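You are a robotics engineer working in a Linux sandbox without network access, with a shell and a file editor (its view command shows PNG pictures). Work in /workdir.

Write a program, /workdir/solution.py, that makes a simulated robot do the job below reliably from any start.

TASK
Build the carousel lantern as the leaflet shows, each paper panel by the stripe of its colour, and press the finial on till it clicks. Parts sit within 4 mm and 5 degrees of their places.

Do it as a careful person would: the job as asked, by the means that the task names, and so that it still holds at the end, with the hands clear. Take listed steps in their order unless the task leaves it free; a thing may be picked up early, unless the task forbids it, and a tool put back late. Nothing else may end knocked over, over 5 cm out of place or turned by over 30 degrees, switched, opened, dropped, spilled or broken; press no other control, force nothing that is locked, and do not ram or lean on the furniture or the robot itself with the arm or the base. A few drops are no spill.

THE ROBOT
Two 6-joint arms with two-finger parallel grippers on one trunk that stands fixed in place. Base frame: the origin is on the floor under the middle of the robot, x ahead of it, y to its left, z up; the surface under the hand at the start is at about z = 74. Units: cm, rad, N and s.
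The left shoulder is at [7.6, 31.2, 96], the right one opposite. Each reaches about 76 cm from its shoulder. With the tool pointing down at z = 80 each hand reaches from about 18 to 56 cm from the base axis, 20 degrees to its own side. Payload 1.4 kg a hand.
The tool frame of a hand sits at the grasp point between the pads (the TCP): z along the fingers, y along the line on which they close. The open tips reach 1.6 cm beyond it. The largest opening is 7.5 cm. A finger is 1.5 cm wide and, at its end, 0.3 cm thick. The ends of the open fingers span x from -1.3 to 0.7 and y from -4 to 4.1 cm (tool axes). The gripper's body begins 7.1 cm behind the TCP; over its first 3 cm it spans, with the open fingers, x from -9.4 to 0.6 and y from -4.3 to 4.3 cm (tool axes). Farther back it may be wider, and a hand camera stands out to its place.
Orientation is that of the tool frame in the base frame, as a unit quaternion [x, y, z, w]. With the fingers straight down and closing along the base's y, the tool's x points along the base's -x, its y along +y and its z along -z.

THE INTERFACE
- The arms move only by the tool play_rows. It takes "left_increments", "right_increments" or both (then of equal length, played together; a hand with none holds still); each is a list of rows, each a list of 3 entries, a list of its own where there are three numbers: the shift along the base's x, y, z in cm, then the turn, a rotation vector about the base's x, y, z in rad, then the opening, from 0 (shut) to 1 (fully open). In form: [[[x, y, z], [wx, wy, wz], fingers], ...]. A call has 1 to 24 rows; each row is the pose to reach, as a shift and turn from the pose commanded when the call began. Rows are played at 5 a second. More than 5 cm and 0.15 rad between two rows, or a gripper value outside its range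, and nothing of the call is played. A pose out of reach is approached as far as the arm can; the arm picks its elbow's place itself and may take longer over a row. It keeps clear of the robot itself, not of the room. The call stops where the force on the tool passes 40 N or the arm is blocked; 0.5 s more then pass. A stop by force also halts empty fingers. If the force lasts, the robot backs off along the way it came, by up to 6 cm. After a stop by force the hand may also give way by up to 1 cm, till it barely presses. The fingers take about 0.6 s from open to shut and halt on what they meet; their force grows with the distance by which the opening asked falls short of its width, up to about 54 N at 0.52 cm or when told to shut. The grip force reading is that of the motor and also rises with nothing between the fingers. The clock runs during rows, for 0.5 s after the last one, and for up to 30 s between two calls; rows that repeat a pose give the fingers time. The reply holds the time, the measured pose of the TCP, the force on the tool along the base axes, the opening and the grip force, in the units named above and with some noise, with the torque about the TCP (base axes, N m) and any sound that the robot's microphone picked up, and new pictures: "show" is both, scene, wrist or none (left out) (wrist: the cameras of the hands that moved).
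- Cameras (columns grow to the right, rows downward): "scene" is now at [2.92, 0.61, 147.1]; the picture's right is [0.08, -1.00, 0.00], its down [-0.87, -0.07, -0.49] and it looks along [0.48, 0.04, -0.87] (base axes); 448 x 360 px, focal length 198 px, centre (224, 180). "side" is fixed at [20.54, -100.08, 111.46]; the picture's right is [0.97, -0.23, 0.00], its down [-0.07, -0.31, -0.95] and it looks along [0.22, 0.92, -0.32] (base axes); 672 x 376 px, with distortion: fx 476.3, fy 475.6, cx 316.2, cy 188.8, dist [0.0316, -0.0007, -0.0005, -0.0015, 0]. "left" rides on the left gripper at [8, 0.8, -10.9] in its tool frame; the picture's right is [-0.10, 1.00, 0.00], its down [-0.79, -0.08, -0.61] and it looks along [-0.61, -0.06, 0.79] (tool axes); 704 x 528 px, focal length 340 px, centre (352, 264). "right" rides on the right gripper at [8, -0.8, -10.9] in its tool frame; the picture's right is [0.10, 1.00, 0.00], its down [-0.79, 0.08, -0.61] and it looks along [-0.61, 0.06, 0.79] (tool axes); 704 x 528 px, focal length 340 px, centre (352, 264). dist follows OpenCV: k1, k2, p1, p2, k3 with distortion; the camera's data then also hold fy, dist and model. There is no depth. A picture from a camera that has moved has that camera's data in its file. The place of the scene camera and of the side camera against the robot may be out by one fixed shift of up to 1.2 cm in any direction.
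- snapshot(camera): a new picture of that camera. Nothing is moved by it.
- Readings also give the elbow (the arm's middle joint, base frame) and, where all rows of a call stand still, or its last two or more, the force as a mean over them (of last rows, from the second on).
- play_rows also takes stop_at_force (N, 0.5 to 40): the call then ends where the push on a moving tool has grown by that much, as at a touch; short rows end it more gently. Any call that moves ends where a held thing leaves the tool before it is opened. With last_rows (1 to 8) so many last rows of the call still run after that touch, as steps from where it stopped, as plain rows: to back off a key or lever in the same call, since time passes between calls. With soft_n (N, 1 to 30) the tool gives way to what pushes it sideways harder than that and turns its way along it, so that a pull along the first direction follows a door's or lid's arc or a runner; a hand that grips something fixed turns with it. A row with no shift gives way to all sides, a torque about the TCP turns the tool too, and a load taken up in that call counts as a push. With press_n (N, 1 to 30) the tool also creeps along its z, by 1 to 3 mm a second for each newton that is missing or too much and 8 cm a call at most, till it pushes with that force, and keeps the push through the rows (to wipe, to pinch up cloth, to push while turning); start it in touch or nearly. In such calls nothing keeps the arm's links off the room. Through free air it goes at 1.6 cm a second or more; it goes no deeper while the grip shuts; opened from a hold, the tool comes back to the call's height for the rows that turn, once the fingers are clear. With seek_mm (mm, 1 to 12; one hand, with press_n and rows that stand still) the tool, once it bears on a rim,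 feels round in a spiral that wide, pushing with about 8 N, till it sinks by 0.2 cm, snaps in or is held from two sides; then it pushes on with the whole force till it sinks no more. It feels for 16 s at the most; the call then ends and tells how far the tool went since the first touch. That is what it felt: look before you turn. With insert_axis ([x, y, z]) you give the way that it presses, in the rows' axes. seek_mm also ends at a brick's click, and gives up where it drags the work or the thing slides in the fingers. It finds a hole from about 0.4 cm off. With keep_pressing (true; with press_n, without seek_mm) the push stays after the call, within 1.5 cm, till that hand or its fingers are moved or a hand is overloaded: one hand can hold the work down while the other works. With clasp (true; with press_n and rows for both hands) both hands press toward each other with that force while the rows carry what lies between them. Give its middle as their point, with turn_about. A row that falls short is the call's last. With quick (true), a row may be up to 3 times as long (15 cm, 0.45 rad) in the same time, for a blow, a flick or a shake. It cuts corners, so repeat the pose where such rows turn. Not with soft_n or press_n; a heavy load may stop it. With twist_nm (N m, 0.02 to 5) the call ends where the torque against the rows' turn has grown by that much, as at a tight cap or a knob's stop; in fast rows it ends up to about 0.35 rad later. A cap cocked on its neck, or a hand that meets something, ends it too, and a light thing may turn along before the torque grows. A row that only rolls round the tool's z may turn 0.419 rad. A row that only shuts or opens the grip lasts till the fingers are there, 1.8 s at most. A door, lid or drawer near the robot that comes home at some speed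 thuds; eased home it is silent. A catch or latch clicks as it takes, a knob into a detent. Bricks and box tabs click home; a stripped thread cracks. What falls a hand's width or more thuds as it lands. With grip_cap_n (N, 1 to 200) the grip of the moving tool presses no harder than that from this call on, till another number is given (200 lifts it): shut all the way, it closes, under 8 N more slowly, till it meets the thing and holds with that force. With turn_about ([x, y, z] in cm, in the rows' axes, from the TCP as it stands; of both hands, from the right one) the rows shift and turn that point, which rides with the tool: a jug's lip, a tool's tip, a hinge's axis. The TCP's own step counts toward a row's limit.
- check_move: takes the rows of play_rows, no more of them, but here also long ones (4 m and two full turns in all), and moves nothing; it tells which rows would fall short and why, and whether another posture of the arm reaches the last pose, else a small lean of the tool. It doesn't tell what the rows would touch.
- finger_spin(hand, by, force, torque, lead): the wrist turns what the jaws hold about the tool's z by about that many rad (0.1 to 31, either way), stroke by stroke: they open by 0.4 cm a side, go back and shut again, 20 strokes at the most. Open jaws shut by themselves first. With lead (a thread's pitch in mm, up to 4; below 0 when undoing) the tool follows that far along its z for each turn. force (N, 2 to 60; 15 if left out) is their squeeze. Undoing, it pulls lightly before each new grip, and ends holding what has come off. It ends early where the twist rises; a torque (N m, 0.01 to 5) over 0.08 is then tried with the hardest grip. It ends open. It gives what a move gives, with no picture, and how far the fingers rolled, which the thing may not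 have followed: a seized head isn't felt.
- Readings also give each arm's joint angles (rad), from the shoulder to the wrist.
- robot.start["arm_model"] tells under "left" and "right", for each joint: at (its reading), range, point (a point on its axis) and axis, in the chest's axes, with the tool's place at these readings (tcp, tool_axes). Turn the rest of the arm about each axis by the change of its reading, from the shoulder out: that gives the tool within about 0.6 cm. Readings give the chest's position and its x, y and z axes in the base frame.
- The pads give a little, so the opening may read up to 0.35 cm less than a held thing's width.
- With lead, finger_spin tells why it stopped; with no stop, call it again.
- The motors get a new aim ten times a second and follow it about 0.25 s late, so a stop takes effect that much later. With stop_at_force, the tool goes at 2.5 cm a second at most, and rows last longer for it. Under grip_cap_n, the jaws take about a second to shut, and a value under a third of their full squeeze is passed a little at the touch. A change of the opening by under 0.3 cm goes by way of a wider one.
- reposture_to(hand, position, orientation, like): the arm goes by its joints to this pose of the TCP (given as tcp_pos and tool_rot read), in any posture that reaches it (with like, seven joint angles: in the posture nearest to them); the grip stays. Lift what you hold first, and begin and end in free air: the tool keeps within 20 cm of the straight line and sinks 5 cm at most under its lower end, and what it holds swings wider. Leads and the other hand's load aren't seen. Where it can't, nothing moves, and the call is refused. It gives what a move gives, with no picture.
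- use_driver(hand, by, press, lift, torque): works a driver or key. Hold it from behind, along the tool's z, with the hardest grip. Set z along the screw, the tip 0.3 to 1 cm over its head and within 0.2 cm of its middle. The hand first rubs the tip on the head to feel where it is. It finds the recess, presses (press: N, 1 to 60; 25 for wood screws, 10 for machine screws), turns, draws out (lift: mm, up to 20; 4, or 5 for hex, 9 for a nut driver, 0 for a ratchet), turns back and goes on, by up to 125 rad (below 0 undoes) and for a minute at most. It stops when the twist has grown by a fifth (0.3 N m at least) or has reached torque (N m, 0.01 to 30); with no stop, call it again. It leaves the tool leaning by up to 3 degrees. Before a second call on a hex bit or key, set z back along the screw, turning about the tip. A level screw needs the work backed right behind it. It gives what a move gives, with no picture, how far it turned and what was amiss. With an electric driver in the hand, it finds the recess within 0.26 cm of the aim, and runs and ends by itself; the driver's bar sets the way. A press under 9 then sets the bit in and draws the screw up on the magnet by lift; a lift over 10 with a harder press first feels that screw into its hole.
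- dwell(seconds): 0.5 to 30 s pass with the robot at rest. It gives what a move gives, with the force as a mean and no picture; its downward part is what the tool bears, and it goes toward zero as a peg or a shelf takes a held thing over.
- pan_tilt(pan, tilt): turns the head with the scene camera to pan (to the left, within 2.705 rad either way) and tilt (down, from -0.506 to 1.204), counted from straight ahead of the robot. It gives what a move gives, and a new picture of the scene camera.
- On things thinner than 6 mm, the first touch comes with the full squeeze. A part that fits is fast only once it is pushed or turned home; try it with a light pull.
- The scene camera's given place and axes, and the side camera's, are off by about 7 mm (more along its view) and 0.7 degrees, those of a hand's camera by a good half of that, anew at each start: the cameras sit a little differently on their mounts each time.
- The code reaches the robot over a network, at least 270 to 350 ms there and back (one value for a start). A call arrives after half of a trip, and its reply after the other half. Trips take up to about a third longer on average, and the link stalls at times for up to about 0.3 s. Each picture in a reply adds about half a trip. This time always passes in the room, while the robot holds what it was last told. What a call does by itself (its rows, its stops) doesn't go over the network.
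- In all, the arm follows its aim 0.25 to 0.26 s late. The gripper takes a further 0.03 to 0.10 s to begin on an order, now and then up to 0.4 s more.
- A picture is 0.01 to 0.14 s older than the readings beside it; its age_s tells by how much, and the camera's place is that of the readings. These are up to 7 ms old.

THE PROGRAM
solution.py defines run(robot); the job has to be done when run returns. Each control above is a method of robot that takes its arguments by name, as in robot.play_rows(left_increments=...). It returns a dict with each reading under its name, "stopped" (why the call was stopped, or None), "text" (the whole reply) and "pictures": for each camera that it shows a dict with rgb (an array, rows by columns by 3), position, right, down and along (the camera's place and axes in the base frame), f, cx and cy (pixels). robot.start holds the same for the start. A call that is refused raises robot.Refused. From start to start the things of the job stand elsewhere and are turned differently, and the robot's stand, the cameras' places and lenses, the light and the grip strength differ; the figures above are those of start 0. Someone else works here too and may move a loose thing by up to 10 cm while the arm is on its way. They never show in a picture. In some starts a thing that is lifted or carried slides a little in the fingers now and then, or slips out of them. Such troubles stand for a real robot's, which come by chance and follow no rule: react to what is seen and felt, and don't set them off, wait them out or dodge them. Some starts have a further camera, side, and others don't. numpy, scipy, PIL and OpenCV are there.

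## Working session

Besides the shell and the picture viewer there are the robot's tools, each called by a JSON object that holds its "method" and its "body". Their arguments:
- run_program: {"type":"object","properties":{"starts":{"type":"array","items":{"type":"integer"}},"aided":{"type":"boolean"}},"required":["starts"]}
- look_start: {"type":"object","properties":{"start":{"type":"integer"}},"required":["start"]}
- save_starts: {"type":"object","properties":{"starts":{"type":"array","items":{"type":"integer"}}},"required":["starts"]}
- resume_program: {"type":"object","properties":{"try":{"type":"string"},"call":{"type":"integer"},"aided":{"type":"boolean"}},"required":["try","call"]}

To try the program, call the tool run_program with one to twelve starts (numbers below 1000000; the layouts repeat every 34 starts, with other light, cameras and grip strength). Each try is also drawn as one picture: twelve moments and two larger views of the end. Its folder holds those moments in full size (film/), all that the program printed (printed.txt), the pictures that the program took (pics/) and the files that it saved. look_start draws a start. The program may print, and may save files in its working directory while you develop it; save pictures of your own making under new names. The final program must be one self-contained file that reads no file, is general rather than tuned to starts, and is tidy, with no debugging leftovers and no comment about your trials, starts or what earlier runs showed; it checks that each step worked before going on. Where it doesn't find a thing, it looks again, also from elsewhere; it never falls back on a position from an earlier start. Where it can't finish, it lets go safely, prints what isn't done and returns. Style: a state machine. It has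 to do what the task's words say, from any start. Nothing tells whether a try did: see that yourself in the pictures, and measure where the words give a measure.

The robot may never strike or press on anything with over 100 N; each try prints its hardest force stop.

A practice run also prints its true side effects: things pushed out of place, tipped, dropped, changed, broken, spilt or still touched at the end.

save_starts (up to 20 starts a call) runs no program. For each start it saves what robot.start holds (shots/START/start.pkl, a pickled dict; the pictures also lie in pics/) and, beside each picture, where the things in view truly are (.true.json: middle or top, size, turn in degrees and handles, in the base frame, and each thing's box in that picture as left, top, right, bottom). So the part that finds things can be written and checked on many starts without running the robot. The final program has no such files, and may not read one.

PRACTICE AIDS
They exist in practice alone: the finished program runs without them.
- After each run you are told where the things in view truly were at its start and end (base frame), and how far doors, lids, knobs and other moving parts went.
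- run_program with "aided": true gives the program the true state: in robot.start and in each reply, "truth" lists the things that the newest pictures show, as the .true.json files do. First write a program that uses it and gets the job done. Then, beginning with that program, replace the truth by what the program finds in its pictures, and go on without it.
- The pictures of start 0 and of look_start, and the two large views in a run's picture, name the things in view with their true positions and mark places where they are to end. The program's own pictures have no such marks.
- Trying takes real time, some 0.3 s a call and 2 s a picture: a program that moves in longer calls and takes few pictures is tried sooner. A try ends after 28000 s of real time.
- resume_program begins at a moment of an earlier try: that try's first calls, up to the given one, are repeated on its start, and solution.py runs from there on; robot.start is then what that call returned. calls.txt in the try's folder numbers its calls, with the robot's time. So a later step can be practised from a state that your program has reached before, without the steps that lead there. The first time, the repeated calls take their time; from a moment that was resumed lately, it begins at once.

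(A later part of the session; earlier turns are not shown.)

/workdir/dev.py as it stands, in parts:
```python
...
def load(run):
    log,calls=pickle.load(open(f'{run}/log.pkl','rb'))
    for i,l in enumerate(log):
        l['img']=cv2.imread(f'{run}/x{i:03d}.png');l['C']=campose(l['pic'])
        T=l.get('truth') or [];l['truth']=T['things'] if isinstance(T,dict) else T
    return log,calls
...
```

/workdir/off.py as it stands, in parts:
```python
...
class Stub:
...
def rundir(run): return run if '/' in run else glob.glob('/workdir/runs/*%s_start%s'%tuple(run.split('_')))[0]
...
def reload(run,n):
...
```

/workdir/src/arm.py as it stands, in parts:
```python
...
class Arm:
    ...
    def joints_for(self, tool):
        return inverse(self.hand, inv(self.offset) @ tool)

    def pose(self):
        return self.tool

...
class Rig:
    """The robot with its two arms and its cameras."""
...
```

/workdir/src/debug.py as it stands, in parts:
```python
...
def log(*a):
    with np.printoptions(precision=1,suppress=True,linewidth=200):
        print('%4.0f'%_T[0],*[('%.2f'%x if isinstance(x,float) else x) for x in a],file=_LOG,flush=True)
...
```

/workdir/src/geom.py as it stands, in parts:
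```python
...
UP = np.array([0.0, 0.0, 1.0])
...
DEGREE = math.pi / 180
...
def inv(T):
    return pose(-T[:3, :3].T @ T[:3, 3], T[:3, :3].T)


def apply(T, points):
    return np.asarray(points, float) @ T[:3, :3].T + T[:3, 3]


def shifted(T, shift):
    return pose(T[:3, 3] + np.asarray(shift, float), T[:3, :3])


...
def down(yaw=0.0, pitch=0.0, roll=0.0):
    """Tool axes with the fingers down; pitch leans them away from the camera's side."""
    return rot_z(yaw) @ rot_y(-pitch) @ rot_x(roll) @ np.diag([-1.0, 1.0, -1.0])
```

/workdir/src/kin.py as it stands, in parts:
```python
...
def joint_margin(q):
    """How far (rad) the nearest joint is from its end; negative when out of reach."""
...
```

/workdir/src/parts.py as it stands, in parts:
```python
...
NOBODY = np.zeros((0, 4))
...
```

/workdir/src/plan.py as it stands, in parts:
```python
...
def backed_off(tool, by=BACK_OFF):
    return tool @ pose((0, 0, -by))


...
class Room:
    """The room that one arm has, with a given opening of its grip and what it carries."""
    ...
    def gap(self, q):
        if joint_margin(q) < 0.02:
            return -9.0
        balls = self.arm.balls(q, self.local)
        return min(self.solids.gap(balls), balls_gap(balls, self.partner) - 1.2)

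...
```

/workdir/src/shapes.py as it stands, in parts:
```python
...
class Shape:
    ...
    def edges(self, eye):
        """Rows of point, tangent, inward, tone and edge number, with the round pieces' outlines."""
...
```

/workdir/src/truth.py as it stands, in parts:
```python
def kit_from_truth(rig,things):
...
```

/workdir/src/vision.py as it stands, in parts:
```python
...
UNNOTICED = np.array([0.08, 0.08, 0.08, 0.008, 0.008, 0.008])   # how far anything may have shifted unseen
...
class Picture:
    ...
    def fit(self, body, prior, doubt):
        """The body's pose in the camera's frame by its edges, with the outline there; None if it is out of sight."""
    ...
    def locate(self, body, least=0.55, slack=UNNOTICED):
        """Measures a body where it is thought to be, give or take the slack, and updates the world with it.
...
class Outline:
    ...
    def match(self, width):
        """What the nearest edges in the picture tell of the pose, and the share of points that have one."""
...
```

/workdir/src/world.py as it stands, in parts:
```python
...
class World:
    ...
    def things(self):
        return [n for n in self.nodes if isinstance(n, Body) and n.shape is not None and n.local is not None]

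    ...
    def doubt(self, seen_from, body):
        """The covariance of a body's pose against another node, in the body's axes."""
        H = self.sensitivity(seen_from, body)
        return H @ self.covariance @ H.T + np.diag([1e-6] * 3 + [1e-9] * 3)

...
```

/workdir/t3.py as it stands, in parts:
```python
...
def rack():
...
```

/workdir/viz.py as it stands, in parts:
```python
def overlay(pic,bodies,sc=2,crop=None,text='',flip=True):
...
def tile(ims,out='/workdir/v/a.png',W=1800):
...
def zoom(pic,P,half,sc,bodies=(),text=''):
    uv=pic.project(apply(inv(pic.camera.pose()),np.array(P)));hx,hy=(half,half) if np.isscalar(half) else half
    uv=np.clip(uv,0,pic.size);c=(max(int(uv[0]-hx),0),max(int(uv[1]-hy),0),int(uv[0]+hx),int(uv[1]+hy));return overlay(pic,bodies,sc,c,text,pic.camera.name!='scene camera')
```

```bash
cd /workdir; cat > /tmp/a.py <<'E'
import sys;sys.path.insert(0,'/workdir');import tt
exec(open('/workdir/off.py').read())
for s in (1,17,13):
    rig=Rig(Stub(pickle.load(open(f'shots/{s}/start.pkl','rb'))));kit=kit_from_truth(rig,tt.things(s));w=rig.world
    for p in kit.posts+[kit.spindle]+kit.panels[:3]: p.local=None
    p=kit.panels[3];print(s,p.pose()[:3,3])
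    for arm in rig.arms:
        room=Room(arm,p.width+p.spare,ignore=[p],partner=NOBODY)
        for g in p.grips:
            for t in p.turns:
                T=p.pose()@t@g.pose;qs=[arm.joints_for(X) for X in (T,backed_off(T),shifted(T,3.6*UP))]
                if qs[0] is not None and joint_margin(qs[0])>-.1: print(arm.hand,T[:3,3].round(1),T[:3,2].round(2),[round(joint_margin(q),2) for q in qs],[round(room.gap(q),1) for q in qs],qs[0].round(2))
E
python /tmp/a.py | head -90
```

```text
1 [55.2 33.  74.8]
left [55.2 28.9 87.6] [-0.   -0.5  -0.87] [0.06, -1.0, -0.14] [1.2, -9.0, -9.0] [ 0.22  1.15  0.64  1.47 -0.51  1.32]
left [55.2 37.1 87.6] [ 0.    0.5  -0.87] [0.23, 0.05, 0.09] [4.8, 4.9, 4.8] [-0.1   1.04  0.86  1.3   0.52 -1.45]
left [55.2 28.7 87.7] [-0.   -0.26 -0.97] [0.14, -0.1, -0.05] [1.2, -9.0, -9.0] [ 0.15  1.04  0.74  1.4  -0.26  1.42]
left [55.2 37.3 87.7] [ 0.    0.26 -0.97] [0.22, 0.04, 0.06] [4.6, 4.7, 4.7] [-0.03  0.99  0.84  1.32  0.26 -1.54]
left [55.2 28.5 87.7] [ 0.  0. -1.] [0.15, -0.07, -0.04] [3.5, -9.0, -9.0] [ 0.06  0.99  0.77  1.38 -0.    1.51]
left [55.2 37.5 87.7] [ 0.  0. -1.] [0.15, -0.07, -0.04] [3.4, -9.0, -9.0] [ 0.06  0.99  0.77  1.38 -0.   -1.63]
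left [55.2 28.3 87.7] [ 0.    0.26 -0.97] [0.12, -0.14, -0.09] [4.6, -9.0, -9.0] [-0.04  1.    0.74  1.42  0.26  1.61]
left [55.2 37.7 87.7] [-0.   -0.26 -0.97] [0.02, -1.0, -1.0] [1.2, -9.0, -9.0] [ 0.16  1.07  0.6   1.51 -0.26 -1.73]
left [55.2 28.1 87.6] [ 0.    0.5  -0.87] [0.02, -1.0, -1.0] [-9.0, -9.0, -9.0] [-0.13  1.06  0.64  1.52  0.52  1.72]
left [55.2 34.6 87.5] [ 0.    0.71 -0.71] [0.09, -1.0, -0.04] [5.3, -9.0, -9.0] [-0.21  1.2   0.7   1.44  0.76 -1.28]
left [55.2 31.2 87.6] [-0.   -0.5  -0.87] [-0.05, -1.0, -1.0] [-9.0, -9.0, -9.0] [ 0.26  1.24  0.47  1.58 -0.5   1.27]
left [55.2 34.8 87.6] [ 0.    0.5  -0.87] [0.18, -0.03, 0.03] [4.9, -9.0, 4.9] [-0.15  1.07  0.8   1.36  0.52 -1.4 ]
left [55.2 31.  87.7] [-0.   -0.26 -0.97] [0.09, -1.0, -0.16] [1.2, -9.0, -9.0] [ 0.19  1.08  0.66  1.45 -0.26  1.37]
left [55.2 35.  87.7] [ 0.    0.26 -0.97] [0.19, -0.0, 0.03] [4.7, -9.0, 4.7] [-0.07  1.    0.82  1.34  0.26 -1.5 ]
left [55.2 30.8 87.7] [ 0.  0. -1.] [0.14, -0.1, -0.06] [2.0, -9.0, -9.0] [ 0.11  1.01  0.74  1.39 -0.    1.47]
left [55.2 35.2 87.7] [ 0.  0. -1.] [0.16, -0.05, -0.03] [4.6, -9.0, -9.0] [ 0.02  0.99  0.78  1.38 -0.   -1.59]
left [55.2 30.6 87.7] [ 0.    0.26 -0.97] [0.14, -0.09, -0.06] [4.6, -9.0, -9.0] [0.01 0.99 0.76 1.4  0.26 1.56]
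left [55.2 35.4 87.7] [-0.   -0.26 -0.97] [0.07, -1.0, -1.0] [1.8, -9.0, -9.0] [ 0.11  1.03  0.67  1.47 -0.26 -1.69]
left [55.2 30.4 87.6] [ 0.    0.5  -0.87] [0.08, -1.0, -0.14] [4.7, -9.0, -9.0] [-0.08  1.03  0.71  1.45  0.52  1.67]
left [55.2 30.2 87.5] [ 0.    0.71 -0.71] [-0.07, -1.0, -1.0] [-9.0, -9.0, -9.0] [-0.17  1.15  0.55  1.61  0.77  1.81]
left [55.2 32.4 87.5] [ 0.    0.71 -0.71] [-0.02, -1.0, -1.0] [-9.0, -9.0, -9.0] [-0.25  1.28  0.54  1.56  0.76 -1.23]
left [55.2 32.6 87.6] [ 0.    0.5  -0.87] [0.11, -0.18, -0.05] [5.0, -9.0, -9.0] [-0.19  1.11  0.72  1.42  0.51 -1.35]
left [55.2 33.2 87.7] [-0.   -0.26 -0.97] [0.02, -1.0, -1.0] [1.3, -9.0, -9.0] [ 0.23  1.14  0.55  1.51 -0.25  1.33]
left [55.2 32.8 87.7] [ 0.    0.26 -0.97] [0.16, -0.05, -0.01] [4.7, -9.0, -9.0] [-0.12  1.02  0.78  1.37  0.26 -1.45]
left [55.2 33.  87.7] [ 0.  0. -1.] [0.12, -1.0, -0.11] [1.3, -9.0, -9.0] [ 0.15  1.03  0.7   1.41 -0.    1.42]
left [55.2 33.  87.7] [ 0.  0. -1.] [0.16, -0.06, -0.03] [4.6, -9.0, -9.0] [-0.03  0.99  0.78  1.38 -0.   -1.54]
left [55.2 32.8 87.7] [ 0.    0.26 -0.97] [0.15, -0.07, -0.05] [3.7, -9.0, -9.0] [0.06 0.98 0.76 1.38 0.26 1.51]
left [55.2 33.2 87.7] [-0.   -0.26 -0.97] [0.1, -1.0, -0.12] [3.2, -9.0, -9.0] [ 0.07  1.01  0.72  1.43 -0.26 -1.64]
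left [55.2 32.6 87.6] [ 0.    0.5  -0.87] [0.13, -0.12, -0.06] [4.7, -9.0, -9.0] [-0.04  1.    0.76  1.41  0.52  1.62]
left [55.2 33.4 87.6] [-0.   -0.5  -0.87] [-0.03, -1.0, -1.0] [-9.0, -9.0, -9.0] [ 0.16  1.1   0.57  1.57 -0.52 -1.75]
left [55.2 32.4 87.5] [ 0.    0.71 -0.71] [0.03, -1.0, -0.19] [4.9, -9.0, -9.0] [-0.13  1.08  0.68  1.51  0.78  1.75]
left [55.2 30.4 87.6] [ 0.    0.5  -0.87] [0.03, -1.0, -1.0] [5.2, -9.0, -9.0] [-0.23  1.17  0.6   1.5   0.51 -1.3 ]
left [55.2 30.6 87.7] [ 0.    0.26 -0.97] [0.12, -0.15, -0.07] [4.8, -9.0, -9.0] [-0.16  1.05  0.72  1.41  0.26 -1.4 ]
left [55.2 35.2 87.7] [ 0.  0. -1.] [0.09, -1.0, -1.0] [1.3, -9.0, -9.0] [ 0.19  1.06  0.63  1.45 -0.    1.38]
left [55.2 30.8 87.7] [ 0.  0. -1.] [0.15, -0.07, -0.04] [4.6, -9.0, -9.0] [-0.07  1.    0.76  1.38 -0.   -1.5 ]
left [55.2 35.  87.7] [ 0.    0.26 -0.97] [0.16, -0.07, -0.04] [2.2, -9.0, -9.0] [0.1  0.99 0.75 1.38 0.26 1.47]
left [55.2 31.  87.7] [-0.   -0.26 -0.97] [0.13, -0.12, -0.08] [4.6, -9.0, -9.0] [ 0.02  0.99  0.75  1.41 -0.26 -1.59]
left [55.2 34.8 87.6] [ 0.    0.5  -0.87] [0.17, -0.05, -0.01] [4.6, -9.0, -9.0] [0.01 0.98 0.79 1.36 0.52 1.56]
left [55.2 31.2 87.6] [-0.   -0.5  -0.87] [0.04, -1.0, -1.0] [1.6, -9.0, -9.0] [ 0.12  1.05  0.66  1.5  -0.52 -1.7 ]
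left [55.2 34.6 87.5] [ 0.    0.71 -0.71] [0.11, -0.16, -0.06] [4.8, -9.0, -9.0] [-0.08  1.04  0.76  1.42  0.78  1.69]
left [55.2 34.5 87.4] [ 0.    0.82 -0.57] [0.01, -1.0, -0.18] [-9.0, -9.0, -9.0] [-0.13  1.12  0.68  1.53  0.95  1.8 ]
left [55.2 28.3 87.7] [ 0.    0.26 -0.97] [0.07, -1.0, -1.0] [5.0, -9.0, -9.0] [-0.21  1.1   0.63  1.46  0.26 -1.36]
left [55.2 37.5 87.7] [ 0.  0. -1.] [0.04, -1.0, -1.0] [1.4, -9.0, -9.0] [ 0.24  1.12  0.53  1.5  -0.    1.33]
left [55.2 28.5 87.7] [ 0.  0. -1.] [0.14, -0.11, -0.07] [4.7, -9.0, -9.0] [-0.12  1.01  0.73  1.4  -0.   -1.45]
left [55.2 37.3 87.7] [ 0.    0.26 -0.97] [0.16, -0.08, -0.06] [1.4, -9.0, -9.0] [0.15 1.01 0.72 1.38 0.26 1.42]
left [55.2 28.7 87.7] [-0.   -0.26 -0.97] [0.14, -0.08, -0.05] [4.6, -9.0, -9.0] [-0.03  0.98  0.76  1.39 -0.26 -1.54]
left [55.2 37.1 87.6] [ 0.    0.5  -0.87] [0.21, 0.0, 0.03] [3.8, -9.0, 3.8] [0.05 0.97 0.81 1.33 0.52 1.51]
left [55.2 28.9 87.6] [-0.   -0.5  -0.87] [0.1, -0.21, -0.11] [3.1, -9.0, -9.0] [ 0.07  1.02  0.73  1.44 -0.52 -1.65]
left [55.2 36.9 87.5] [ 0.    0.71 -0.71] [0.19, -0.04, 0.03] [4.7, -9.0, 4.7] [-0.03  1.    0.83  1.35  0.78  1.62]
left [55.2 29.1 87.5] [-0.   -0.71 -0.71] [-0.04, -1.0, -1.0] [-9.0, -9.0, -9.0] [ 0.16  1.12  0.6   1.57 -0.77 -1.79]
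left [55.2 36.8 87.4] [ 0.    0.82 -0.57] [0.12, -0.17, -0.03] [4.9, -9.0, -9.0] [-0.09  1.06  0.79  1.41  0.95  1.72]
left [55.2 36.8 87.2] [ 0.    0.91 -0.42] [-0.04, -1.0, -0.2] [-9.0, -9.0, -9.0] [-0.13  1.18  0.66  1.57  1.12  1.87]
17 [55.2 28.  74.8]
left [55.2 23.9 87.6] [-0.   -0.5  -0.87] [0.21, 0.01, 0.07] [1.1, -9.0, 1.1] [ 0.12  1.05  0.83  1.33 -0.52  1.43]
left [55.2 32.1 87.6] [ 0.    0.5  -0.87] [0.1, -1.0, -0.07] [5.1, -9.0, -9.0] [-0.2   1.13  0.69  1.44  0.51 -1.34]
left [55.2 23.7 87.7] [-0.   -0.26 -0.97] [0.21, 0.02, 0.05] [1.4, 1.2, 1.4] [ 0.05  0.99  0.83  1.33 -0.26  1.52]
left [55.2 32.3 87.7] [ 0.    0.26 -0.97] [0.16, -0.07, -0.02] [4.7, -9.0, -9.0] [-0.13  1.03  0.77  1.38  0.26 -1.44]
left [55.2 23.5 87.7] [ 0.  0. -1.] [0.16, -0.06, -0.03] [4.0, -9.0, -9.0] [-0.04  0.99  0.77  1.38 -0.    1.61]
left [55.2 32.5 87.7] [ 0.  0. -1.] [0.16, -0.06, -0.03] [3.9, -9.0, -9.0] [-0.04  0.99  0.78  1.38 -0.   -1.53]
left [55.2 23.3 87.7] [ 0.    0.26 -0.97] [0.04, -1.0, -1.0] [4.8, -9.0, -9.0] [-0.14  1.05  0.64  1.49  0.26  1.71]
left [55.2 32.7 87.7] [-0.   -0.26 -0.97] [0.11, -0.18, -0.11] [1.2, -9.0, -9.0] [ 0.06  1.    0.73  1.43 -0.26 -1.63]
left [55.2 32.9 87.6] [-0.   -0.5  -0.87] [-0.01, -1.0, -1.0] [-9.0, -9.0, -9.0] [ 0.15  1.09  0.59  1.55 -0.52 -1.74]
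left [55.2 26.4 87.5] [-0.   -0.71 -0.71] [0.04, -1.0, -0.11] [1.0, -9.0, -9.0] [ 0.22  1.23  0.64  1.49 -0.76  1.26]
left [55.2 26.2 87.6] [-0.   -0.5  -0.87] [0.15, -0.08, -0.0] [1.1, -9.0, -9.0] [ 0.17  1.09  0.76  1.38 -0.52  1.38]
left [55.2 29.8 87.6] [ 0.    0.5  -0.87] [0.01, -1.0, -1.0] [-9.0, -9.0, -9.0] [-0.25  1.2   0.56  1.53  0.51 -1.29]
left [55.2 26.  87.7] [-0.   -0.26 -0.97] [0.18, -0.02, 0.02] [1.2, -9.0, -9.0] [ 0.09  1.01  0.8   1.35 -0.26  1.48]
left [55.2 30.  87.7] [ 0.    0.26 -0.97] [0.11, -1.0, -0.09] [4.9, -9.0, -9.0] [-0.17  1.06  0.7   1.42  0.26 -1.39]
left [55.2 25.8 87.7] [ 0.  0. -1.] [0.16, -0.05, -0.03] [2.3, -9.0, -9.0] [ 0.    0.99  0.78  1.38 -0.    1.57]
left [55.2 30.2 87.7] [ 0.  0. -1.] [0.15, -0.08, -0.05] [4.7, -9.0, -9.0] [-0.09  1.    0.76  1.39 -0.   -1.49]
left [55.2 25.6 87.7] [ 0.    0.26 -0.97] [0.08, -1.0, -0.17] [4.7, -9.0, -9.0] [-0.09  1.02  0.7   1.45  0.26  1.66]
left [55.2 30.4 87.7] [-0.   -0.26 -0.97] [0.13, -0.11, -0.07] [2.2, -9.0, -9.0] [ 0.01  0.99  0.75  1.4  -0.26 -1.58]
left [55.2 25.4 87.6] [ 0.    0.5  -0.87] [-0.08, -1.0, -1.0] [-9.0, -9.0, -9.0] [-0.18  1.14  0.49  1.62  0.51  1.78]
left [55.2 30.6 87.6] [-0.   -0.5  -0.87] [0.06, -1.0, -0.2] [1.1, -9.0, -9.0] [ 0.1   1.04  0.68  1.48 -0.52 -1.69]
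left [55.2 28.4 87.6] [-0.   -0.5  -0.87] [0.08, -1.0, -0.1] [1.1, -9.0, -9.0] [ 0.21  1.14  0.67  1.45 -0.51  1.33]
left [55.2 28.2 87.7] [-0.   -0.26 -0.97] [0.15, -0.08, -0.03] [1.2, -9.0, -9.0] [ 0.14  1.04  0.75  1.39 -0.26  1.43]
left [55.2 27.8 87.7] [ 0.    0.26 -0.97] [0.06, -1.0, -1.0] [5.0, -9.0, -9.0] [-0.22  1.11  0.61  1.48  0.26 -1.35]
left [55.2 28.  87.7] [ 0.  0. -1.] [0.16, -0.06, -0.03] [1.3, -9.0, -9.0] [ 0.05  0.99  0.77  1.38 -0.    1.52]
left [55.2 28.  87.7] [ 0.  0. -1.] [0.13, -0.13, -0.08] [4.7, -9.0, -9.0] [-0.13  1.02  0.72  1.4  -0.   -1.44]
left [55.2 27.8 87.7] [ 0.    0.26 -0.97] [0.11, -0.16, -0.1] [4.2, -9.0, -9.0] [-0.05  1.    0.73  1.42  0.26  1.62]
left [55.2 28.2 87.7] [-0.   -0.26 -0.97] [0.15, -0.08, -0.05] [3.8, -9.0, -9.0] [-0.04  0.98  0.76  1.39 -0.26 -1.53]
left [55.2 27.6 87.6] [ 0.    0.5  -0.87] [0.0, -1.0, -1.0] [-9.0, -9.0, -9.0] [-0.14  1.08  0.61  1.53  0.52  1.73]
left [55.2 28.4 87.6] [-0.   -0.5  -0.87] [0.11, -0.16, -0.09] [1.2, -9.0, -9.0] [ 0.06  1.01  0.74  1.43 -0.52 -1.64]
left [55.2 28.6 87.5] [-0.   -0.71 -0.71] [-0.01, -1.0, -1.0] [-9.0, -9.0, -9.0] [ 0.15  1.11  0.63  1.55 -0.77 -1.78]
left [55.2 30.6 87.6] [-0.   -0.5  -0.87] [-0.01, -1.0, -1.0] [-9.0, -9.0, -9.0] [ 0.25  1.21  0.53  1.55 -0.51  1.28]
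left [55.2 30.4 87.7] [-0.   -0.26 -0.97] [0.1, -1.0, -0.11] [1.2, -9.0, -9.0] [ 0.18  1.07  0.69  1.43 -0.26  1.38]
left [55.2 25.6 87.7] [ 0.    0.26 -0.97] [-0.03, -1.0, -1.0] [-9.0, -9.0, -9.0] [-0.26  1.19  0.46  1.56  0.25 -1.3 ]
left [55.2 30.2 87.7] [ 0.  0. -1.] [0.15, -0.09, -0.05] [1.2, -9.0, -9.0] [ 0.09  1.    0.75  1.39 -0.    1.48]
left [55.2 25.8 87.7] [ 0.  0. -1.] [0.11, -1.0, -1.0] [4.8, -9.0, -9.0] [-0.17  1.05  0.67  1.43 -0.   -1.4 ]
left [55.2 30.  87.7] [ 0.    0.26 -0.97] [0.14, -0.1, -0.07] [2.5, -9.0, -9.0] [-0.    0.99  0.75  1.4   0.26  1.57]
```

```bash
cd /workdir; cat > /tmp/a.py <<'E'
import sys;sys.path.insert(0,'/workdir');import tt
exec(open('/workdir/off.py').read())
for s in map(int,sys.argv[1:]):
    rig=Rig(Stub(pickle.load(open(f'shots/{s}/start.pkl','rb'))));kit=kit_from_truth(rig,tt.things(s));w=rig.world
    p=max(kit.lights,key=lambda l:l.pose()[0,3]) if s not in (28,) else kit.lights[0];c=p.pose()[:3,3];out=[]
    for lim,name in ((.1,'flat'),(.3,'17deg'),(.45,'26deg'),(2,'any')):
        best=[]
        for arm in rig.arms:
            room=Room(arm,5.2 if lim<2 else 0.,ignore=[p],partner=NOBODY)
            for yaw,pitch,roll in itertools.product(range(-180,180,10),range(-40,81,8),range(-80,81,8) if lim>1 else (0,) if lim<.2 else (-17,-9,0,9,17) if lim<.4 else (-26,26)):
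                R=down(yaw*DEGREE,pitch*DEGREE,roll*DEGREE)
                if abs(R[2,1])>lim: continue
                T=pose(c+(1.3+(1.6*abs(R[2,1]) if lim<2 else 0))*UP-1.2*R[:,2],R);q=arm.joints_for(T)
                if joint_margin(q)<.05: continue
                q2=arm.joints_for(shifted(T,2*UP))
                if joint_margin(q2)<.05: continue
                g=min(room.gap(q),room.gap(q2))
                if g>0.05: best.append((round(min(g,.8)+min(joint_margin(q2),.3),2),arm.hand[0],yaw,pitch,roll))
        out.append('%s %d %s'%(name,len(best),max(best) if best else ''))
    print(s,c.round(),kit.rack.pose()[:2,3].round(),' | '.join(out),flush=True)
E
(python /tmp/a.py 0 3 6 11 13 14 17 19 > /tmp/e.txt 2>&1 & python /tmp/a.py 21 22 24 26 27 28 29 33 > /tmp/o.txt 2>&1; wait); sort -n /tmp/e.txt /tmp/o.txt
```

```text
0 [55. 20. 74.] [42. 20.] flat 2 (0.35, 'l', 10, 16, 0) | 17deg 12 (0.51, 'l', -70, 16, -9) | 26deg 1 (0.2, 'l', 20, 24, 26) | any 22 (0.91, 'l', 40, -8, -16)
3 [54.  8. 74.] [42. 30.] flat 122 (1.07, 'l', -20, 16, 0) | 17deg 615 (1.07, 'l', -20, 16, 0) | 26deg 269 (0.68, 'r', 140, 0, -26) | any 1616 (1.1, 'r', 140, 0, -32)
6 [72. 18. 74.] [46. 24.] flat 0  | 17deg 0  | 26deg 0  | any 59 (0.84, 'l', 60, 8, -48)
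11 [57. 20. 74.] [42. 20.] flat 5 (0.42, 'l', 10, 8, 0) | 17deg 19 (0.69, 'l', -70, 32, -9) | 26deg 1 (0.25, 'l', 20, 32, 26) | any 46 (1.05, 'l', 90, -8, 0)
13 [66.  4. 74.] [52. 30.] flat 8 (0.9, 'l', -20, 48, 0) | 17deg 49 (0.9, 'l', -20, 48, 0) | 26deg 46 (0.56, 'l', 0, 48, -26) | any 478 (1.1, 'r', -50, 0, 56)
14 [61. 36. 75.] [47. 30.] flat 0  | 17deg 0  | 26deg 0  | any 0 
17 [ 56. -15.  74.] [46. 20.] flat 92 (1.05, 'r', 30, 16, 0) | 17deg 453 (1.05, 'r', 30, 16, 0) | 26deg 176 (0.68, 'r', 110, 0, -26) | any 1212 (1.1, 'r', 120, 8, -8)
19 [64. 15. 74.] [46. 19.] flat 3 (0.8, 'l', -70, 48, 0) | 17deg 20 (0.8, 'l', -70, 48, 0) | 26deg 1 (0.34, 'l', 0, 24, -26) | any 24 (0.8, 'l', -70, 48, 0)
21 [60. 42. 74.] [36. 30.] flat 16 (0.97, 'l', 60, 32, 0) | 17deg 125 (0.97, 'l', 60, 32, 0) | 26deg 73 (0.68, 'l', -50, 0, 26) | any 381 (1.1, 'l', -30, 0, 40)
22 [74. 38. 74.] [46. 24.] flat 1 (0.21, 'l', 20, 48, 0) | 17deg 6 (0.58, 'l', 40, 48, -9) | 26deg 7 (0.54, 'l', -30, 48, 26) | any 111 (1.03, 'l', 110, 8, -48)
24 [70. 20. 74.] [52. 14.] flat 0  | 17deg 0  | 26deg 1 (0.2, 'l', -90, 24, 26) | any 3 (0.26, 'l', -70, 40, 16)
26 [71. 28. 74.] [52. 30.] flat 0  | 17deg 0  | 26deg 1 (0.36, 'l', -80, 32, 26) | any 1 (0.17, 'l', -80, 40, 24)
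27 [60. 16. 74.] [42. 20.] flat 18 (0.97, 'l', 30, 32, 0) | 17deg 158 (0.97, 'l', 30, 32, 0) | 26deg 14 (0.62, 'l', 80, -8, -26) | any 186 (1.1, 'l', 90, 0, -16)
28 [33. 27. 75.] [46. 20.] flat 41 (0.9, 'l', -130, -24, 0) | 17deg 283 (1.1, 'r', 80, 48, -17) | 26deg 169 (1.1, 'r', 100, 48, -26) | any 1133 (1.1, 'r', 160, -24, -32)
29 [62. 15. 74.] [46. 14.] flat 0  | 17deg 0  | 26deg 1 (0.26, 'l', 50, -8, -26) | any 4 (0.48, 'l', -80, 48, 0)
33 [66. 24. 74.] [46. 24.] flat 2 (0.82, 'l', 0, 32, 0) | 17deg 45 (0.82, 'l', 0, 32, 0) | 26deg 36 (0.68, 'l', 90, 0, -26) | any 83 (1.1, 'l', 90, 0, -24)
```

```bash
cd /workdir; awk '$1>=70 && $1<=180' runs/012_start23/log.txt | grep -v nudge | cut -c1-120 | head -100
```

```text
  71 grip spindle 1.47 59.20
  71   PIC 11 left call 29
  71     see spindle 0.62 chi 0 len 367 mm[-0.6 0.7 -0.1] deg[-0.3 1.2 0.1]
  74   PIC 12 left call 31
  74     see spindle 0.68 chi 0 len 464 mm[-0.1 0.0 0.0] deg[0.1 -0.1 -0.0]
  74 held mm[0.8 -0.4 -0.5] deg[-0.3 -0.9 0.2]
  74 go left 3 gap 1.80 from 0.71
  79   PIC 13 left call 33
  79     see base 0.95 chi 3 len 1999 mm[-0.8 0.2 0.0] deg[0.1 -0.2 -0.1]
  79     MISS spindle 0.51 chi 1 len 473 
  79 go right 2 gap 4.11 from 3.13
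  86   PIC 14 left call 35
  86     see base 0.96 chi 1 len 2005 mm[0.0 0.0 0.0] deg[-0.0 0.0 0.0]
  86     MISS spindle 0.52 chi 2 len 477 
  86   PIC 15 right call 36
  86     MISS base 0.51 chi 1 len 1169 
  86     see spindle 0.62 chi 0 len 90 mm[0.8 -1.5 -0.4] deg[-0.1 0.0 -0.1]
  90   PIC 16 left call 38
  90     see base 0.93 chi 3 len 2052 mm[-0.4 -0.2 -0.0] deg[0.1 0.1 -0.1]
  90     MISS spindle 0.50 chi 2 len 483 
  90   PIC 17 right call 39
  90     MISS base 0.49 chi 5 len 1153 
  90     see spindle 0.58 chi 0 len 93 mm[0.2 0.1 0.1] deg[0.0 -0.1 0.0]
  90   lined [ 0.1 -1.  -3. ] [ 0.2  0.1 -0.2]
  93   PIC 18 left call 41
  93     see base 0.93 chi 4 len 2086 mm[-0.3 -0.1 0.1] deg[-0.0 -0.0 -0.0]
  93     MISS spindle 0.48 chi 2 len 477 
  93   PIC 19 right call 42
  93     MISS base 0.53 chi 7 len 1140 
  93     MISS spindle 0.52 chi 0 len 91 
  93   lined [-0.2  0.4 -0. ] [ 0.3  0.  -1. ]
  98   PIC 20 left call 44
  98     see base 0.90 chi 0 len 2114 mm[-0.6 0.6 -0.1] deg[0.1 0.1 -0.0]
  98     MISS spindle 0.50 chi 2 len 451 
  98   PIC 21 right call 45
  98     MISS base 0.52 chi 6 len 1112 
  98     see spindle 0.57 chi 0 len 76 mm[-0.1 0.1 -0.0] deg[0.0 -0.1 0.0]
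  98 >> c spindle mm[0.2 0.5 -4.5] deg[6.2 1.0 1.0] byread [-0.2  2.1 -4.9] F [-5.3  5.6  0.9] lag [ 0.3 19.3  5.8  2.3 
 105   PIC 22 left call 48
 105     see base 0.95 chi 3 len 2108 mm[-0.7 0.3 -0.4] deg[0.0 0.0 -0.0]
 105     MISS spindle 0.47 chi 3 len 487 
 105   PIC 23 right call 49
 105     MISS base 0.54 chi 7 len 1129 
 105     see spindle 0.55 chi 2 len 95 mm[-0.5 0.1 -0.1] deg[0.0 0.1 0.0]
 105   lined [0.4 1.2 4. ] [-0.4 -0.1  0. ]
 111   PIC 24 left call 53
 111     see base 0.96 chi 2 len 2076 mm[0.5 -0.3 0.1] deg[-0.1 -0.0 0.1]
 111     MISS spindle 0.52 chi 3 len 487 
 111   PIC 25 right call 54
 111     see base 0.56 chi 5 len 1156 mm[-1.8 -2.4 -2.4] deg[-0.4 0.2 0.0]
 111     see spindle 0.64 chi 0 len 88 mm[0.0 0.0 -0.0] deg[0.0 0.1 0.0]
 111   lined [-1.2 -0.7 -2.4] [-0.6  0.1  1.3]
 114   PIC 26 left call 56
 114     see base 0.95 chi 11 len 2120 mm[0.6 0.2 0.8] deg[0.1 -0.2 -0.0]
 114     MISS spindle 0.52 chi 95 len 482 
 114   PIC 27 right call 57
 114     MISS base 0.54 chi 1 len 1155 
 114     see spindle 0.56 chi 0 len 90 mm[0.1 -0.0 0.0] deg[-0.0 0.1 -0.0]
 114   lined [ 0.9  0.9 -1. ] [-0.1 -0.6  0.4]
 117   PIC 28 left call 59
 117     see base 0.96 chi 4 len 2086 mm[-0.1 -0.4 -0.1] deg[-0.1 0.0 0.0]
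 117     MISS spindle 0.45 chi 15 len 470 
 117   PIC 29 right call 60
 117     MISS base 0.55 chi 3 len 1159 
 117     see spindle 0.62 chi 2 len 88 mm[0.1 -0.0 0.1] deg[-0.0 0.0 -0.0]
 117   lined [-0.8 -0.3 -1.4] [-0.6 -0.2  1.2]
 122   PIC 30 left call 62
 122     see base 0.94 chi 0 len 2139 mm[-0.5 0.7 -0.7] deg[0.1 0.1 -0.0]
 122     MISS spindle 0.53 chi 152 len 461 
 122   PIC 31 right call 63
 122     MISS base 0.53 chi 4 len 1136 
 122     see spindle 0.61 chi 2 len 88 mm[0.1 -0.1 -0.0] deg[-0.0 0.0 -0.0]
 122 >> b spindle mm[1.3 -1.8 1.7] deg[-4.1 -0.8 -1.2] byread [ 0.9 -0.6  0.8] F [-5.8  5.9  2.9] lag [ -0.1  31.6   7. 
 127   PIC 32 left call 66
 127     see base 0.92 chi 1 len 2113 mm[-0.3 -0.8 0.2] deg[-0.0 -0.0 -0.1]
 127     MISS spindle 0.46 chi 39 len 478 
 127   PIC 33 right call 67
 127     MISS base 0.54 chi 2 len 1162 
 127     see spindle 0.67 chi 3 len 92 mm[0.1 -0.1 0.2] deg[-0.0 0.0 -0.0]
 127   lined [-1.4 -0.9 -2.1] [ 0.2 -0.  -0.2]
 130   PIC 34 left call 69
 130     see base 0.93 chi 9 len 2119 mm[0.1 0.2 0.2] deg[-0.0 -0.1 0.1]
 130     MISS spindle 0.56 chi 236 len 481 
 130   PIC 35 right call 70
 130     MISS base 0.52 chi 4 len 1148 
 130     MISS spindle 0.53 chi 0 len 93 
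 130   lined [0.1 0.4 1.3] [ 0.2 -0.7 -0.7]
 135   PIC 36 left call 72
 135     see base 0.92 chi 2 len 2135 mm[-0.0 -0.3 -0.5] deg[0.0 0.0 -0.0]
 135     MISS spindle 0.48 chi 29 len 464 
 135   PIC 37 right call 73
 135     MISS base 0.52 chi 6 len 1140 
 135     see spindle 0.63 chi 1 len 90 mm[0.1 -0.1 0.1] deg[-0.0 -0.0 -0.0]
 135 >> g spindle mm[-0.8 -1.4 1.7] deg[-0.9 6.2 0.7] byread [-1.2 -1.   0.8] F [-4.9  5.3  3.7] lag [  1.4  34.1   5.4 
 141   PIC 38 left call 76
 141     see base 0.93 chi 0 len 2122 mm[0.1 0.2 0.2] deg[0.0 -0.0 -0.0]
 141     MISS spindle 0.49 chi 58 len 476 
 141   PIC 39 right call 77
 141     MISS base 0.52 chi 8 len 1156 
 141     see spindle 0.59 chi 0 len 89 mm[0.0 -0.0 0.0] deg[-0.0 -0.0 -0.0]
```

```bash
cd /workdir; cat > /tmp/a.py <<'E'
exec(open('/workdir/off.py').read())
ims=[]
for n in (14,15,31):
    pic,B=reload('012_23',n);s=B['spindle']
    ims.append(overlay(pic,[],1,None,str(n)))
    ims.append(zoom(pic,s.pose()[:3,3]+(2 if n==14 else 0)*UP,(130,130) if n==14 else (170,110),3,[s,B['base']],str(n)))
tile(ims,W=1900)
E
python /tmp/a.py
```

```text
(no output)
```

View /workdir/v/a.png

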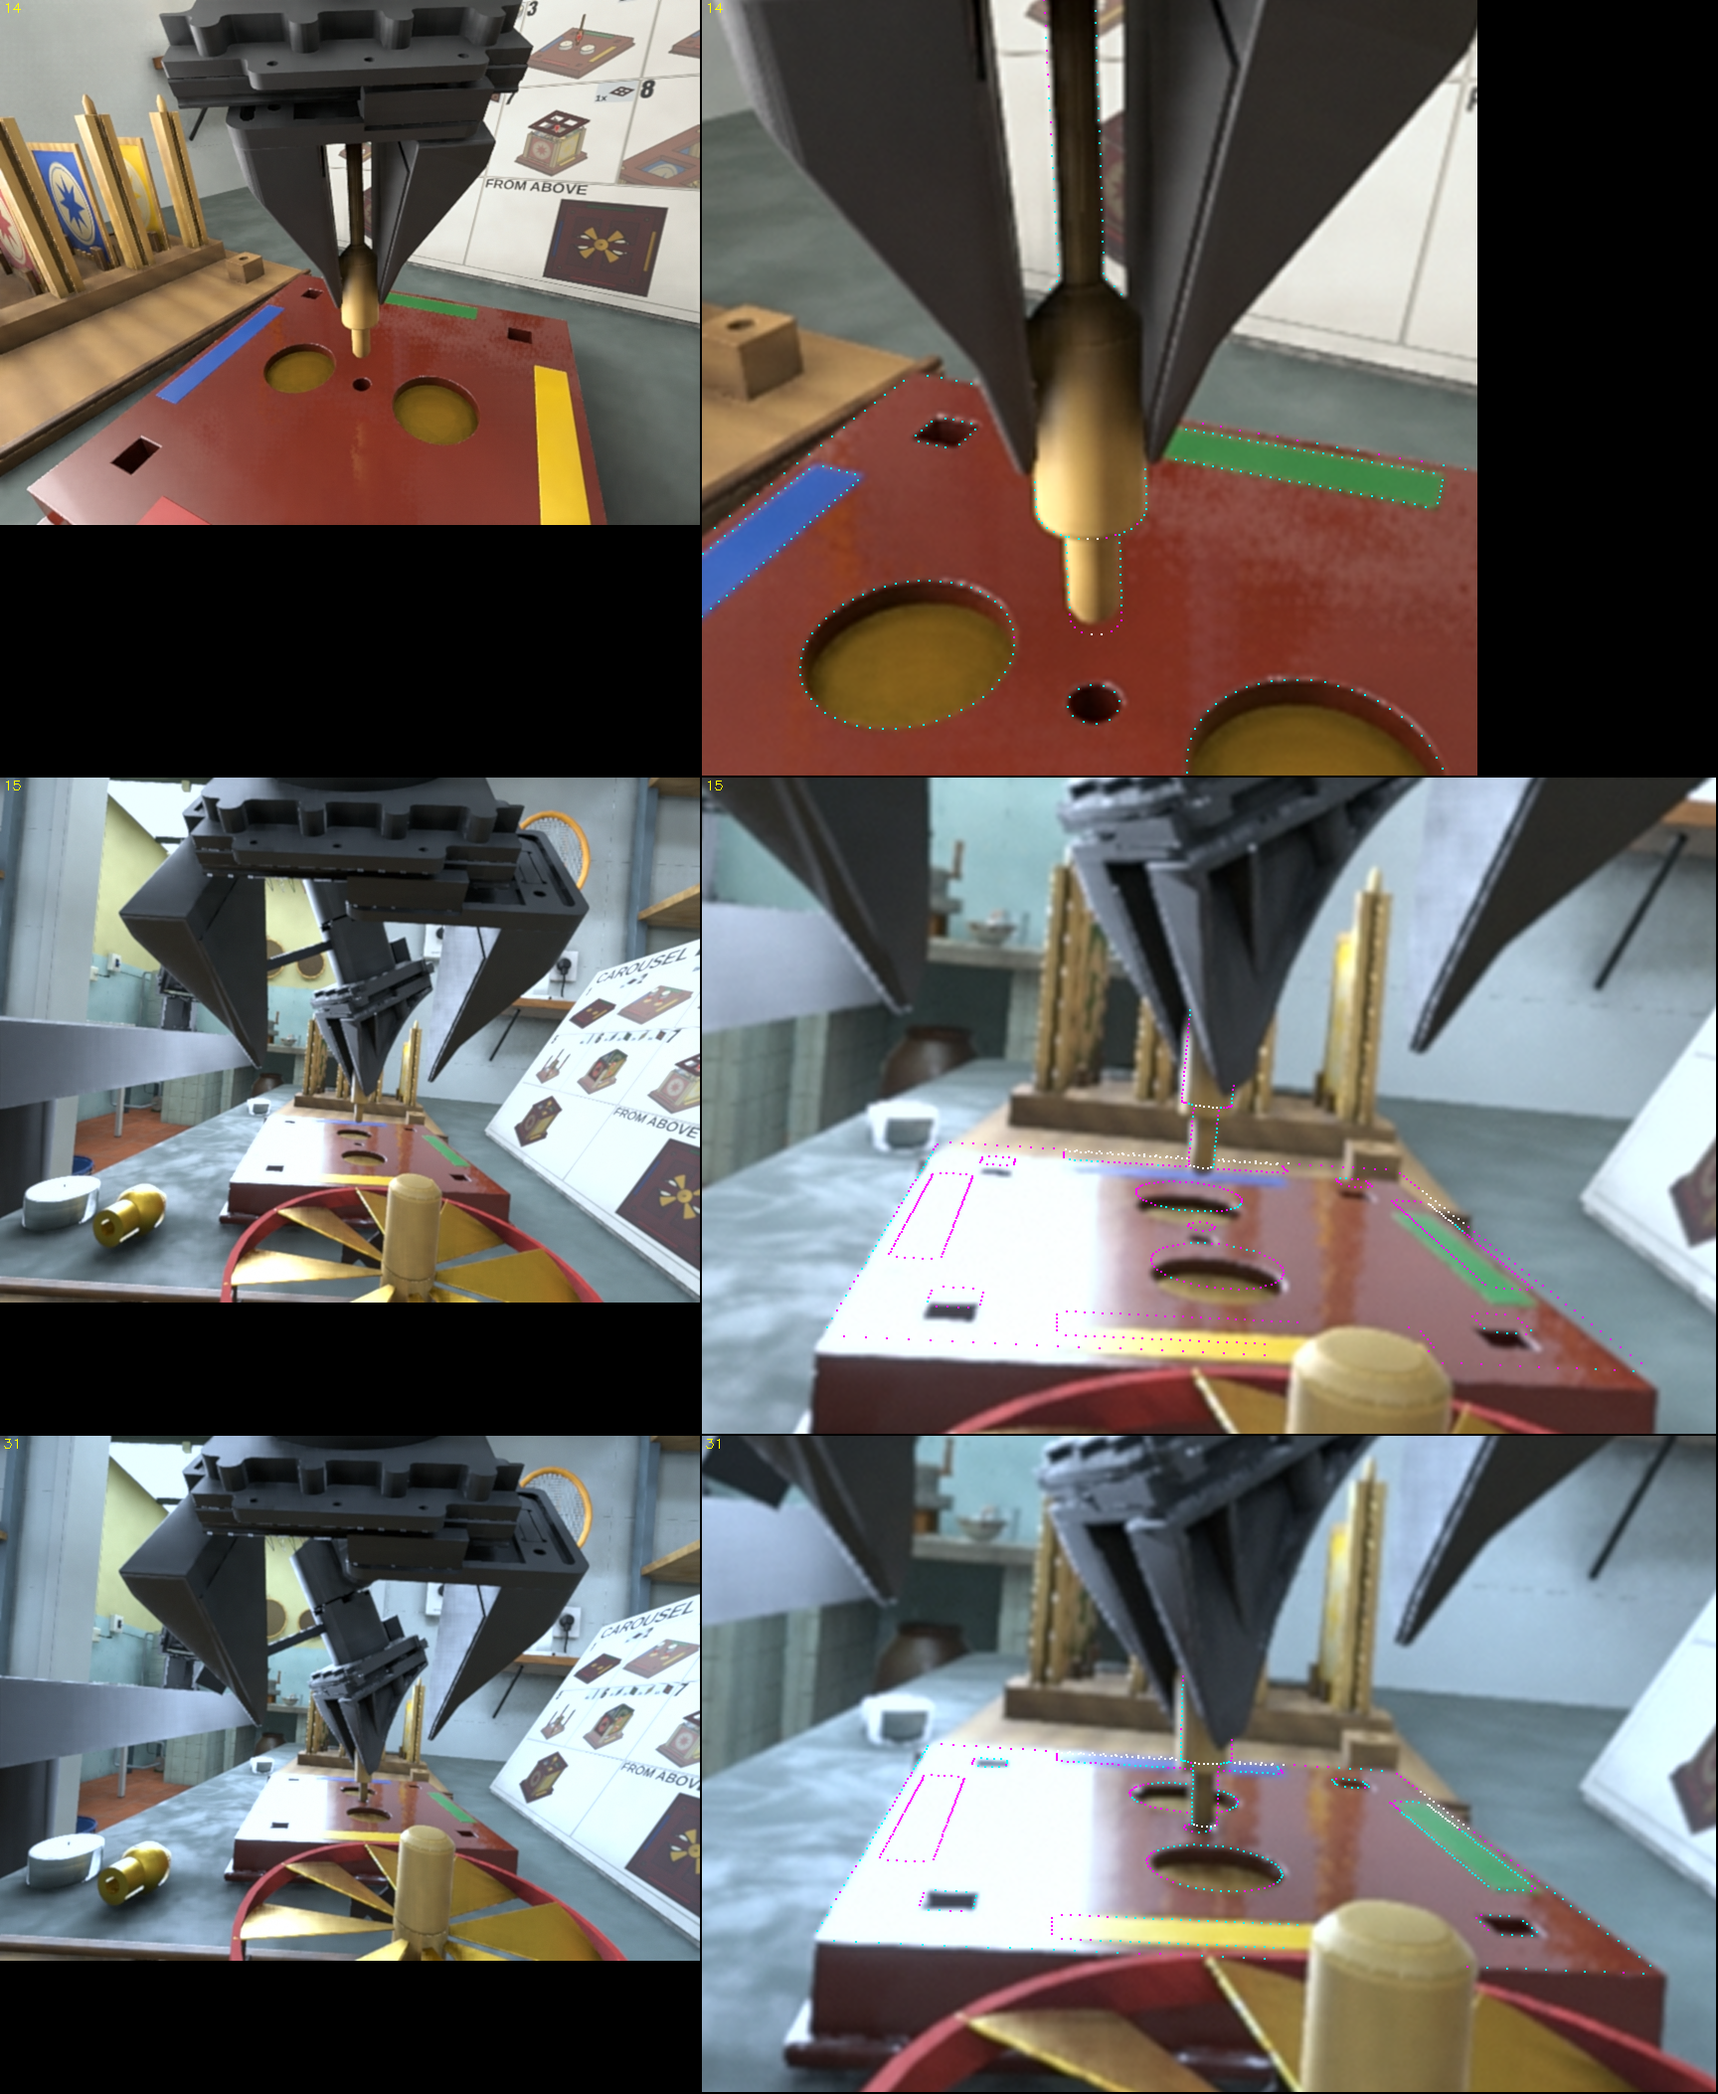

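```bash
cd /workdir; cat > res.py <<'E'
exec(open('/workdir/off.py').read())
def pics_with(run,name):
    out=[];n=None
    for l in open(rundir(run)+'/log.txt'):
        if ' PIC ' in l: n=int(l.split()[2])
        elif ('see '+name in l or 'MISS '+name in l) and n not in out: out.append(n)
    return out
def collect(run,name,ns):
    rows=[]
    for n in ns:
        pic,B=reload(run,n);b=B[name];prior=inv(pic.camera.pose())@b.pose()
        f=pic.fit(b,prior,b.kit.world.doubt(pic.camera,b)+np.diag(UNNOTICED**2))
        if f is None: continue
        seen,o=f;o.match(1.6);d=apply(seen,o.edges[:,:3])[:,2]
        rows.append(np.column_stack([o.edges[:,:9],o.miss,o.miss*d/pic.focal,o.sure*(o.weight>.5*np.minimum(o.step,5)),d,0*d+n]))
    return np.vstack(rows)
if __name__=='__main__':
    name=sys.argv[1]
    for run in sys.argv[2:]:
        ns=pics_with(run,name);ns=ns[::max(1,len(ns)//14)];R=collect(run,name,ns);print(run,ns)
        key=np.column_stack([np.round(R[:,2]/.7)*.7,np.round(np.hypot(R[:,0],R[:,1]),1),np.abs(R[:,5])>.5*np.linalg.norm(R[:,3:6],axis=1)])
        for k in np.unique(key,axis=0):
            s=(key==k).all(1);g=s&(R[:,11]>.5)
            if g.sum()>8: print('  z %.1f r %.1f %s n %d/%d  mm %.2f px %.2f sd %.2f'%(k[0],k[1],'side' if k[2] else 'arc ',g.sum(),s.sum(),10*np.median(R[g,10]),np.median(R[g,9]),R[g,9].std()))
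E
python res.py spindle 012_9 012_23 012_20
```

```text
012_9 [8, 15, 22, 29, 36, 43, 50, 57, 64, 71, 78, 85, 92, 99, 112]
  z -2.1 r 0.4 arc  n 37/72  mm 1.38 px 1.48 sd 1.45
  z -2.1 r 0.4 side n 31/36  mm 0.58 px 0.91 sd 1.10
  z -1.4 r 0.4 side n 111/117  mm 0.18 px 0.32 sd 0.95
  z -0.7 r 0.4 side n 108/108  mm 0.11 px 0.23 sd 0.93
  z 0.0 r 0.8 arc  n 180/234  mm 0.09 px 0.18 sd 0.51
  z 0.0 r 0.8 side n 52/52  mm -0.00 px -0.00 sd 0.52
  z 0.7 r 0.8 side n 110/110  mm -0.02 px -0.04 sd 0.62
  z 1.4 r 0.8 side n 19/19  mm 0.07 px 0.08 sd 0.44
  z 2.1 r 0.8 side n 20/23  mm -0.02 px -0.02 sd 0.99
  z 3.5 r 0.3 side n 25/25  mm 0.02 px 0.06 sd 1.07
  z 3.5 r 0.4 side n 19/19  mm 0.04 px 0.10 sd 1.07
  z 3.5 r 0.5 side n 9/9  mm 0.06 px 0.15 sd 1.32
  z 4.2 r 0.3 side n 59/60  mm 0.07 px 0.20 sd 1.31
  z 4.9 r 0.3 side n 52/60  mm 0.12 px 0.34 sd 0.85
  z 5.6 r 0.3 side n 39/60  mm 0.09 px 0.25 sd 0.54
  z 6.3 r 0.3 side n 47/60  mm 0.07 px 0.22 sd 0.49
  z 7.0 r 0.3 side n 47/54  mm 0.12 px 0.34 sd 0.18
  z 7.7 r 0.3 side n 65/70  mm 0.12 px 0.34 sd 0.32
  z 8.4 r 0.3 side n 12/70  mm 0.13 px 0.41 sd 0.63
012_23 [8, 17, 26, 35, 44, 53, 62, 71, 80, 89, 98, 107, 116, 125, 140]
  z -2.1 r 0.4 arc  n 46/94  mm 0.47 px 0.88 sd 1.16
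  z -2.1 r 0.4 side n 48/48  mm 0.11 px 0.17 sd 0.91
  z -1.4 r 0.4 side n 120/120  mm -0.02 px -0.03 sd 0.79
  z -0.7 r 0.4 side n 105/108  mm -0.03 px -0.06 sd 0.99
  z -0.0 r 0.4 side n 16/16  mm -0.08 px -0.08 sd 1.49
  z 0.0 r 0.8 arc  n 173/231  mm -0.22 px -0.50 sd 1.52
  z 0.0 r 0.8 side n 54/54  mm 0.17 px 0.18 sd 0.92
  z 0.7 r 0.8 side n 86/98  mm 0.16 px 0.18 sd 0.90
  z 1.4 r 0.8 side n 45/45  mm 0.13 px 0.14 sd 0.45
  z 2.1 r 0.8 side n 43/45  mm -0.02 px -0.02 sd 0.65
  z 2.8 r 0.8 side n 24/32  mm 0.47 px 0.50 sd 0.80
  z 3.5 r 0.3 side n 29/29  mm 0.08 px 0.20 sd 0.56
  z 3.5 r 0.4 side n 18/19  mm 0.61 px 1.52 sd 1.06
  z 3.5 r 0.6 side n 11/12  mm 0.52 px 0.98 sd 1.48
  z 4.2 r 0.3 side n 69/70  mm 0.09 px 0.23 sd 0.37
  z 4.9 r 0.3 side n 74/74  mm 0.10 px 0.27 sd 0.89
  z 5.6 r 0.3 side n 78/78  mm 0.10 px 0.25 sd 0.72
  z 6.3 r 0.3 side n 71/75  mm 0.11 px 0.31 sd 0.46
  z 7.0 r 0.3 side n 40/52  mm 0.12 px 0.33 sd 0.87
  z 8.4 r 0.3 side n 10/65  mm -0.08 px 0.13 sd 0.82
012_20 [8, 9, 10, 11, 12, 13, 14, 15]
  z -2.1 r 0.4 arc  n 22/32  mm 0.35 px 0.77 sd 1.23
  z -2.1 r 0.4 side n 16/16  mm 0.28 px 0.61 sd 0.81
  z -1.4 r 0.4 side n 39/40  mm 0.03 px 0.06 sd 0.68
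  z -0.7 r 0.4 side n 30/30  mm 0.07 px 0.16 sd 0.61
  z 0.0 r 0.8 arc  n 68/83  mm -0.01 px -0.03 sd 0.43
  z 0.0 r 0.8 side n 26/26  mm 0.16 px 0.37 sd 0.44
  z 0.7 r 0.8 side n 61/61  mm 0.10 px 0.19 sd 0.43
  z 1.4 r 0.8 side n 27/27  mm 0.04 px 0.08 sd 0.23
  z 2.1 r 0.8 side n 25/25  mm 0.11 px 0.23 sd 0.31
  z 2.8 r 0.8 arc  n 13/13  mm 0.16 px 0.32 sd 0.35
  z 2.8 r 0.8 side n 24/24  mm 0.02 px 0.05 sd 0.27
  z 3.5 r 0.3 side n 24/24  mm -0.02 px -0.05 sd 0.53
  z 3.5 r 0.4 side n 17/17  mm -0.03 px -0.09 sd 0.72
  z 3.5 r 0.6 side n 11/11  mm -0.02 px -0.05 sd 0.66
  z 4.2 r 0.3 side n 60/60  mm -0.01 px -0.03 sd 0.27
  z 4.9 r 0.3 side n 60/60  mm 0.00 px 0.00 sd 0.38
  z 5.6 r 0.3 side n 60/60  mm 0.00 px 0.01 sd 0.44
  z 6.3 r 0.3 side n 60/60  mm 0.01 px 0.03 sd 0.58
  z 7.0 r 0.3 side n 48/48  mm 0.04 px 0.10 sd 0.74
  z 7.7 r 0.3 side n 12/60  mm 0.05 px 0.13 sd 0.19
  z 8.4 r 0.3 side n 10/60  mm 0.09 px 0.22 sd 0.19
  z 9.1 r 0.2 arc  n 9/24  mm 0.13 px 0.42 sd 1.23
```

```bash
cd /workdir; cat > /tmp/a.py <<'E'
exec(open('/workdir/res.py').read().split("if __name__")[0])
ims=[]
for run in ('012_9','012_20','012_23'):
    ns=pics_with(run,'spindle')
    for n in ns[1:8]:
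        pic,B=reload(run,n);s=B['spindle'];pic.locate(s,0.2)
        d=np.linalg.norm(pic.camera.pose()[:3,3]-s.pose()[:3,3])
        ims.append(zoom(pic,s.pose()[:3,3]-.3*UP,(22,50),5,[s],run+' '+str(n)))
tile(ims,W=1700)
E
python /tmp/a.py
```

```text
(no output)
```

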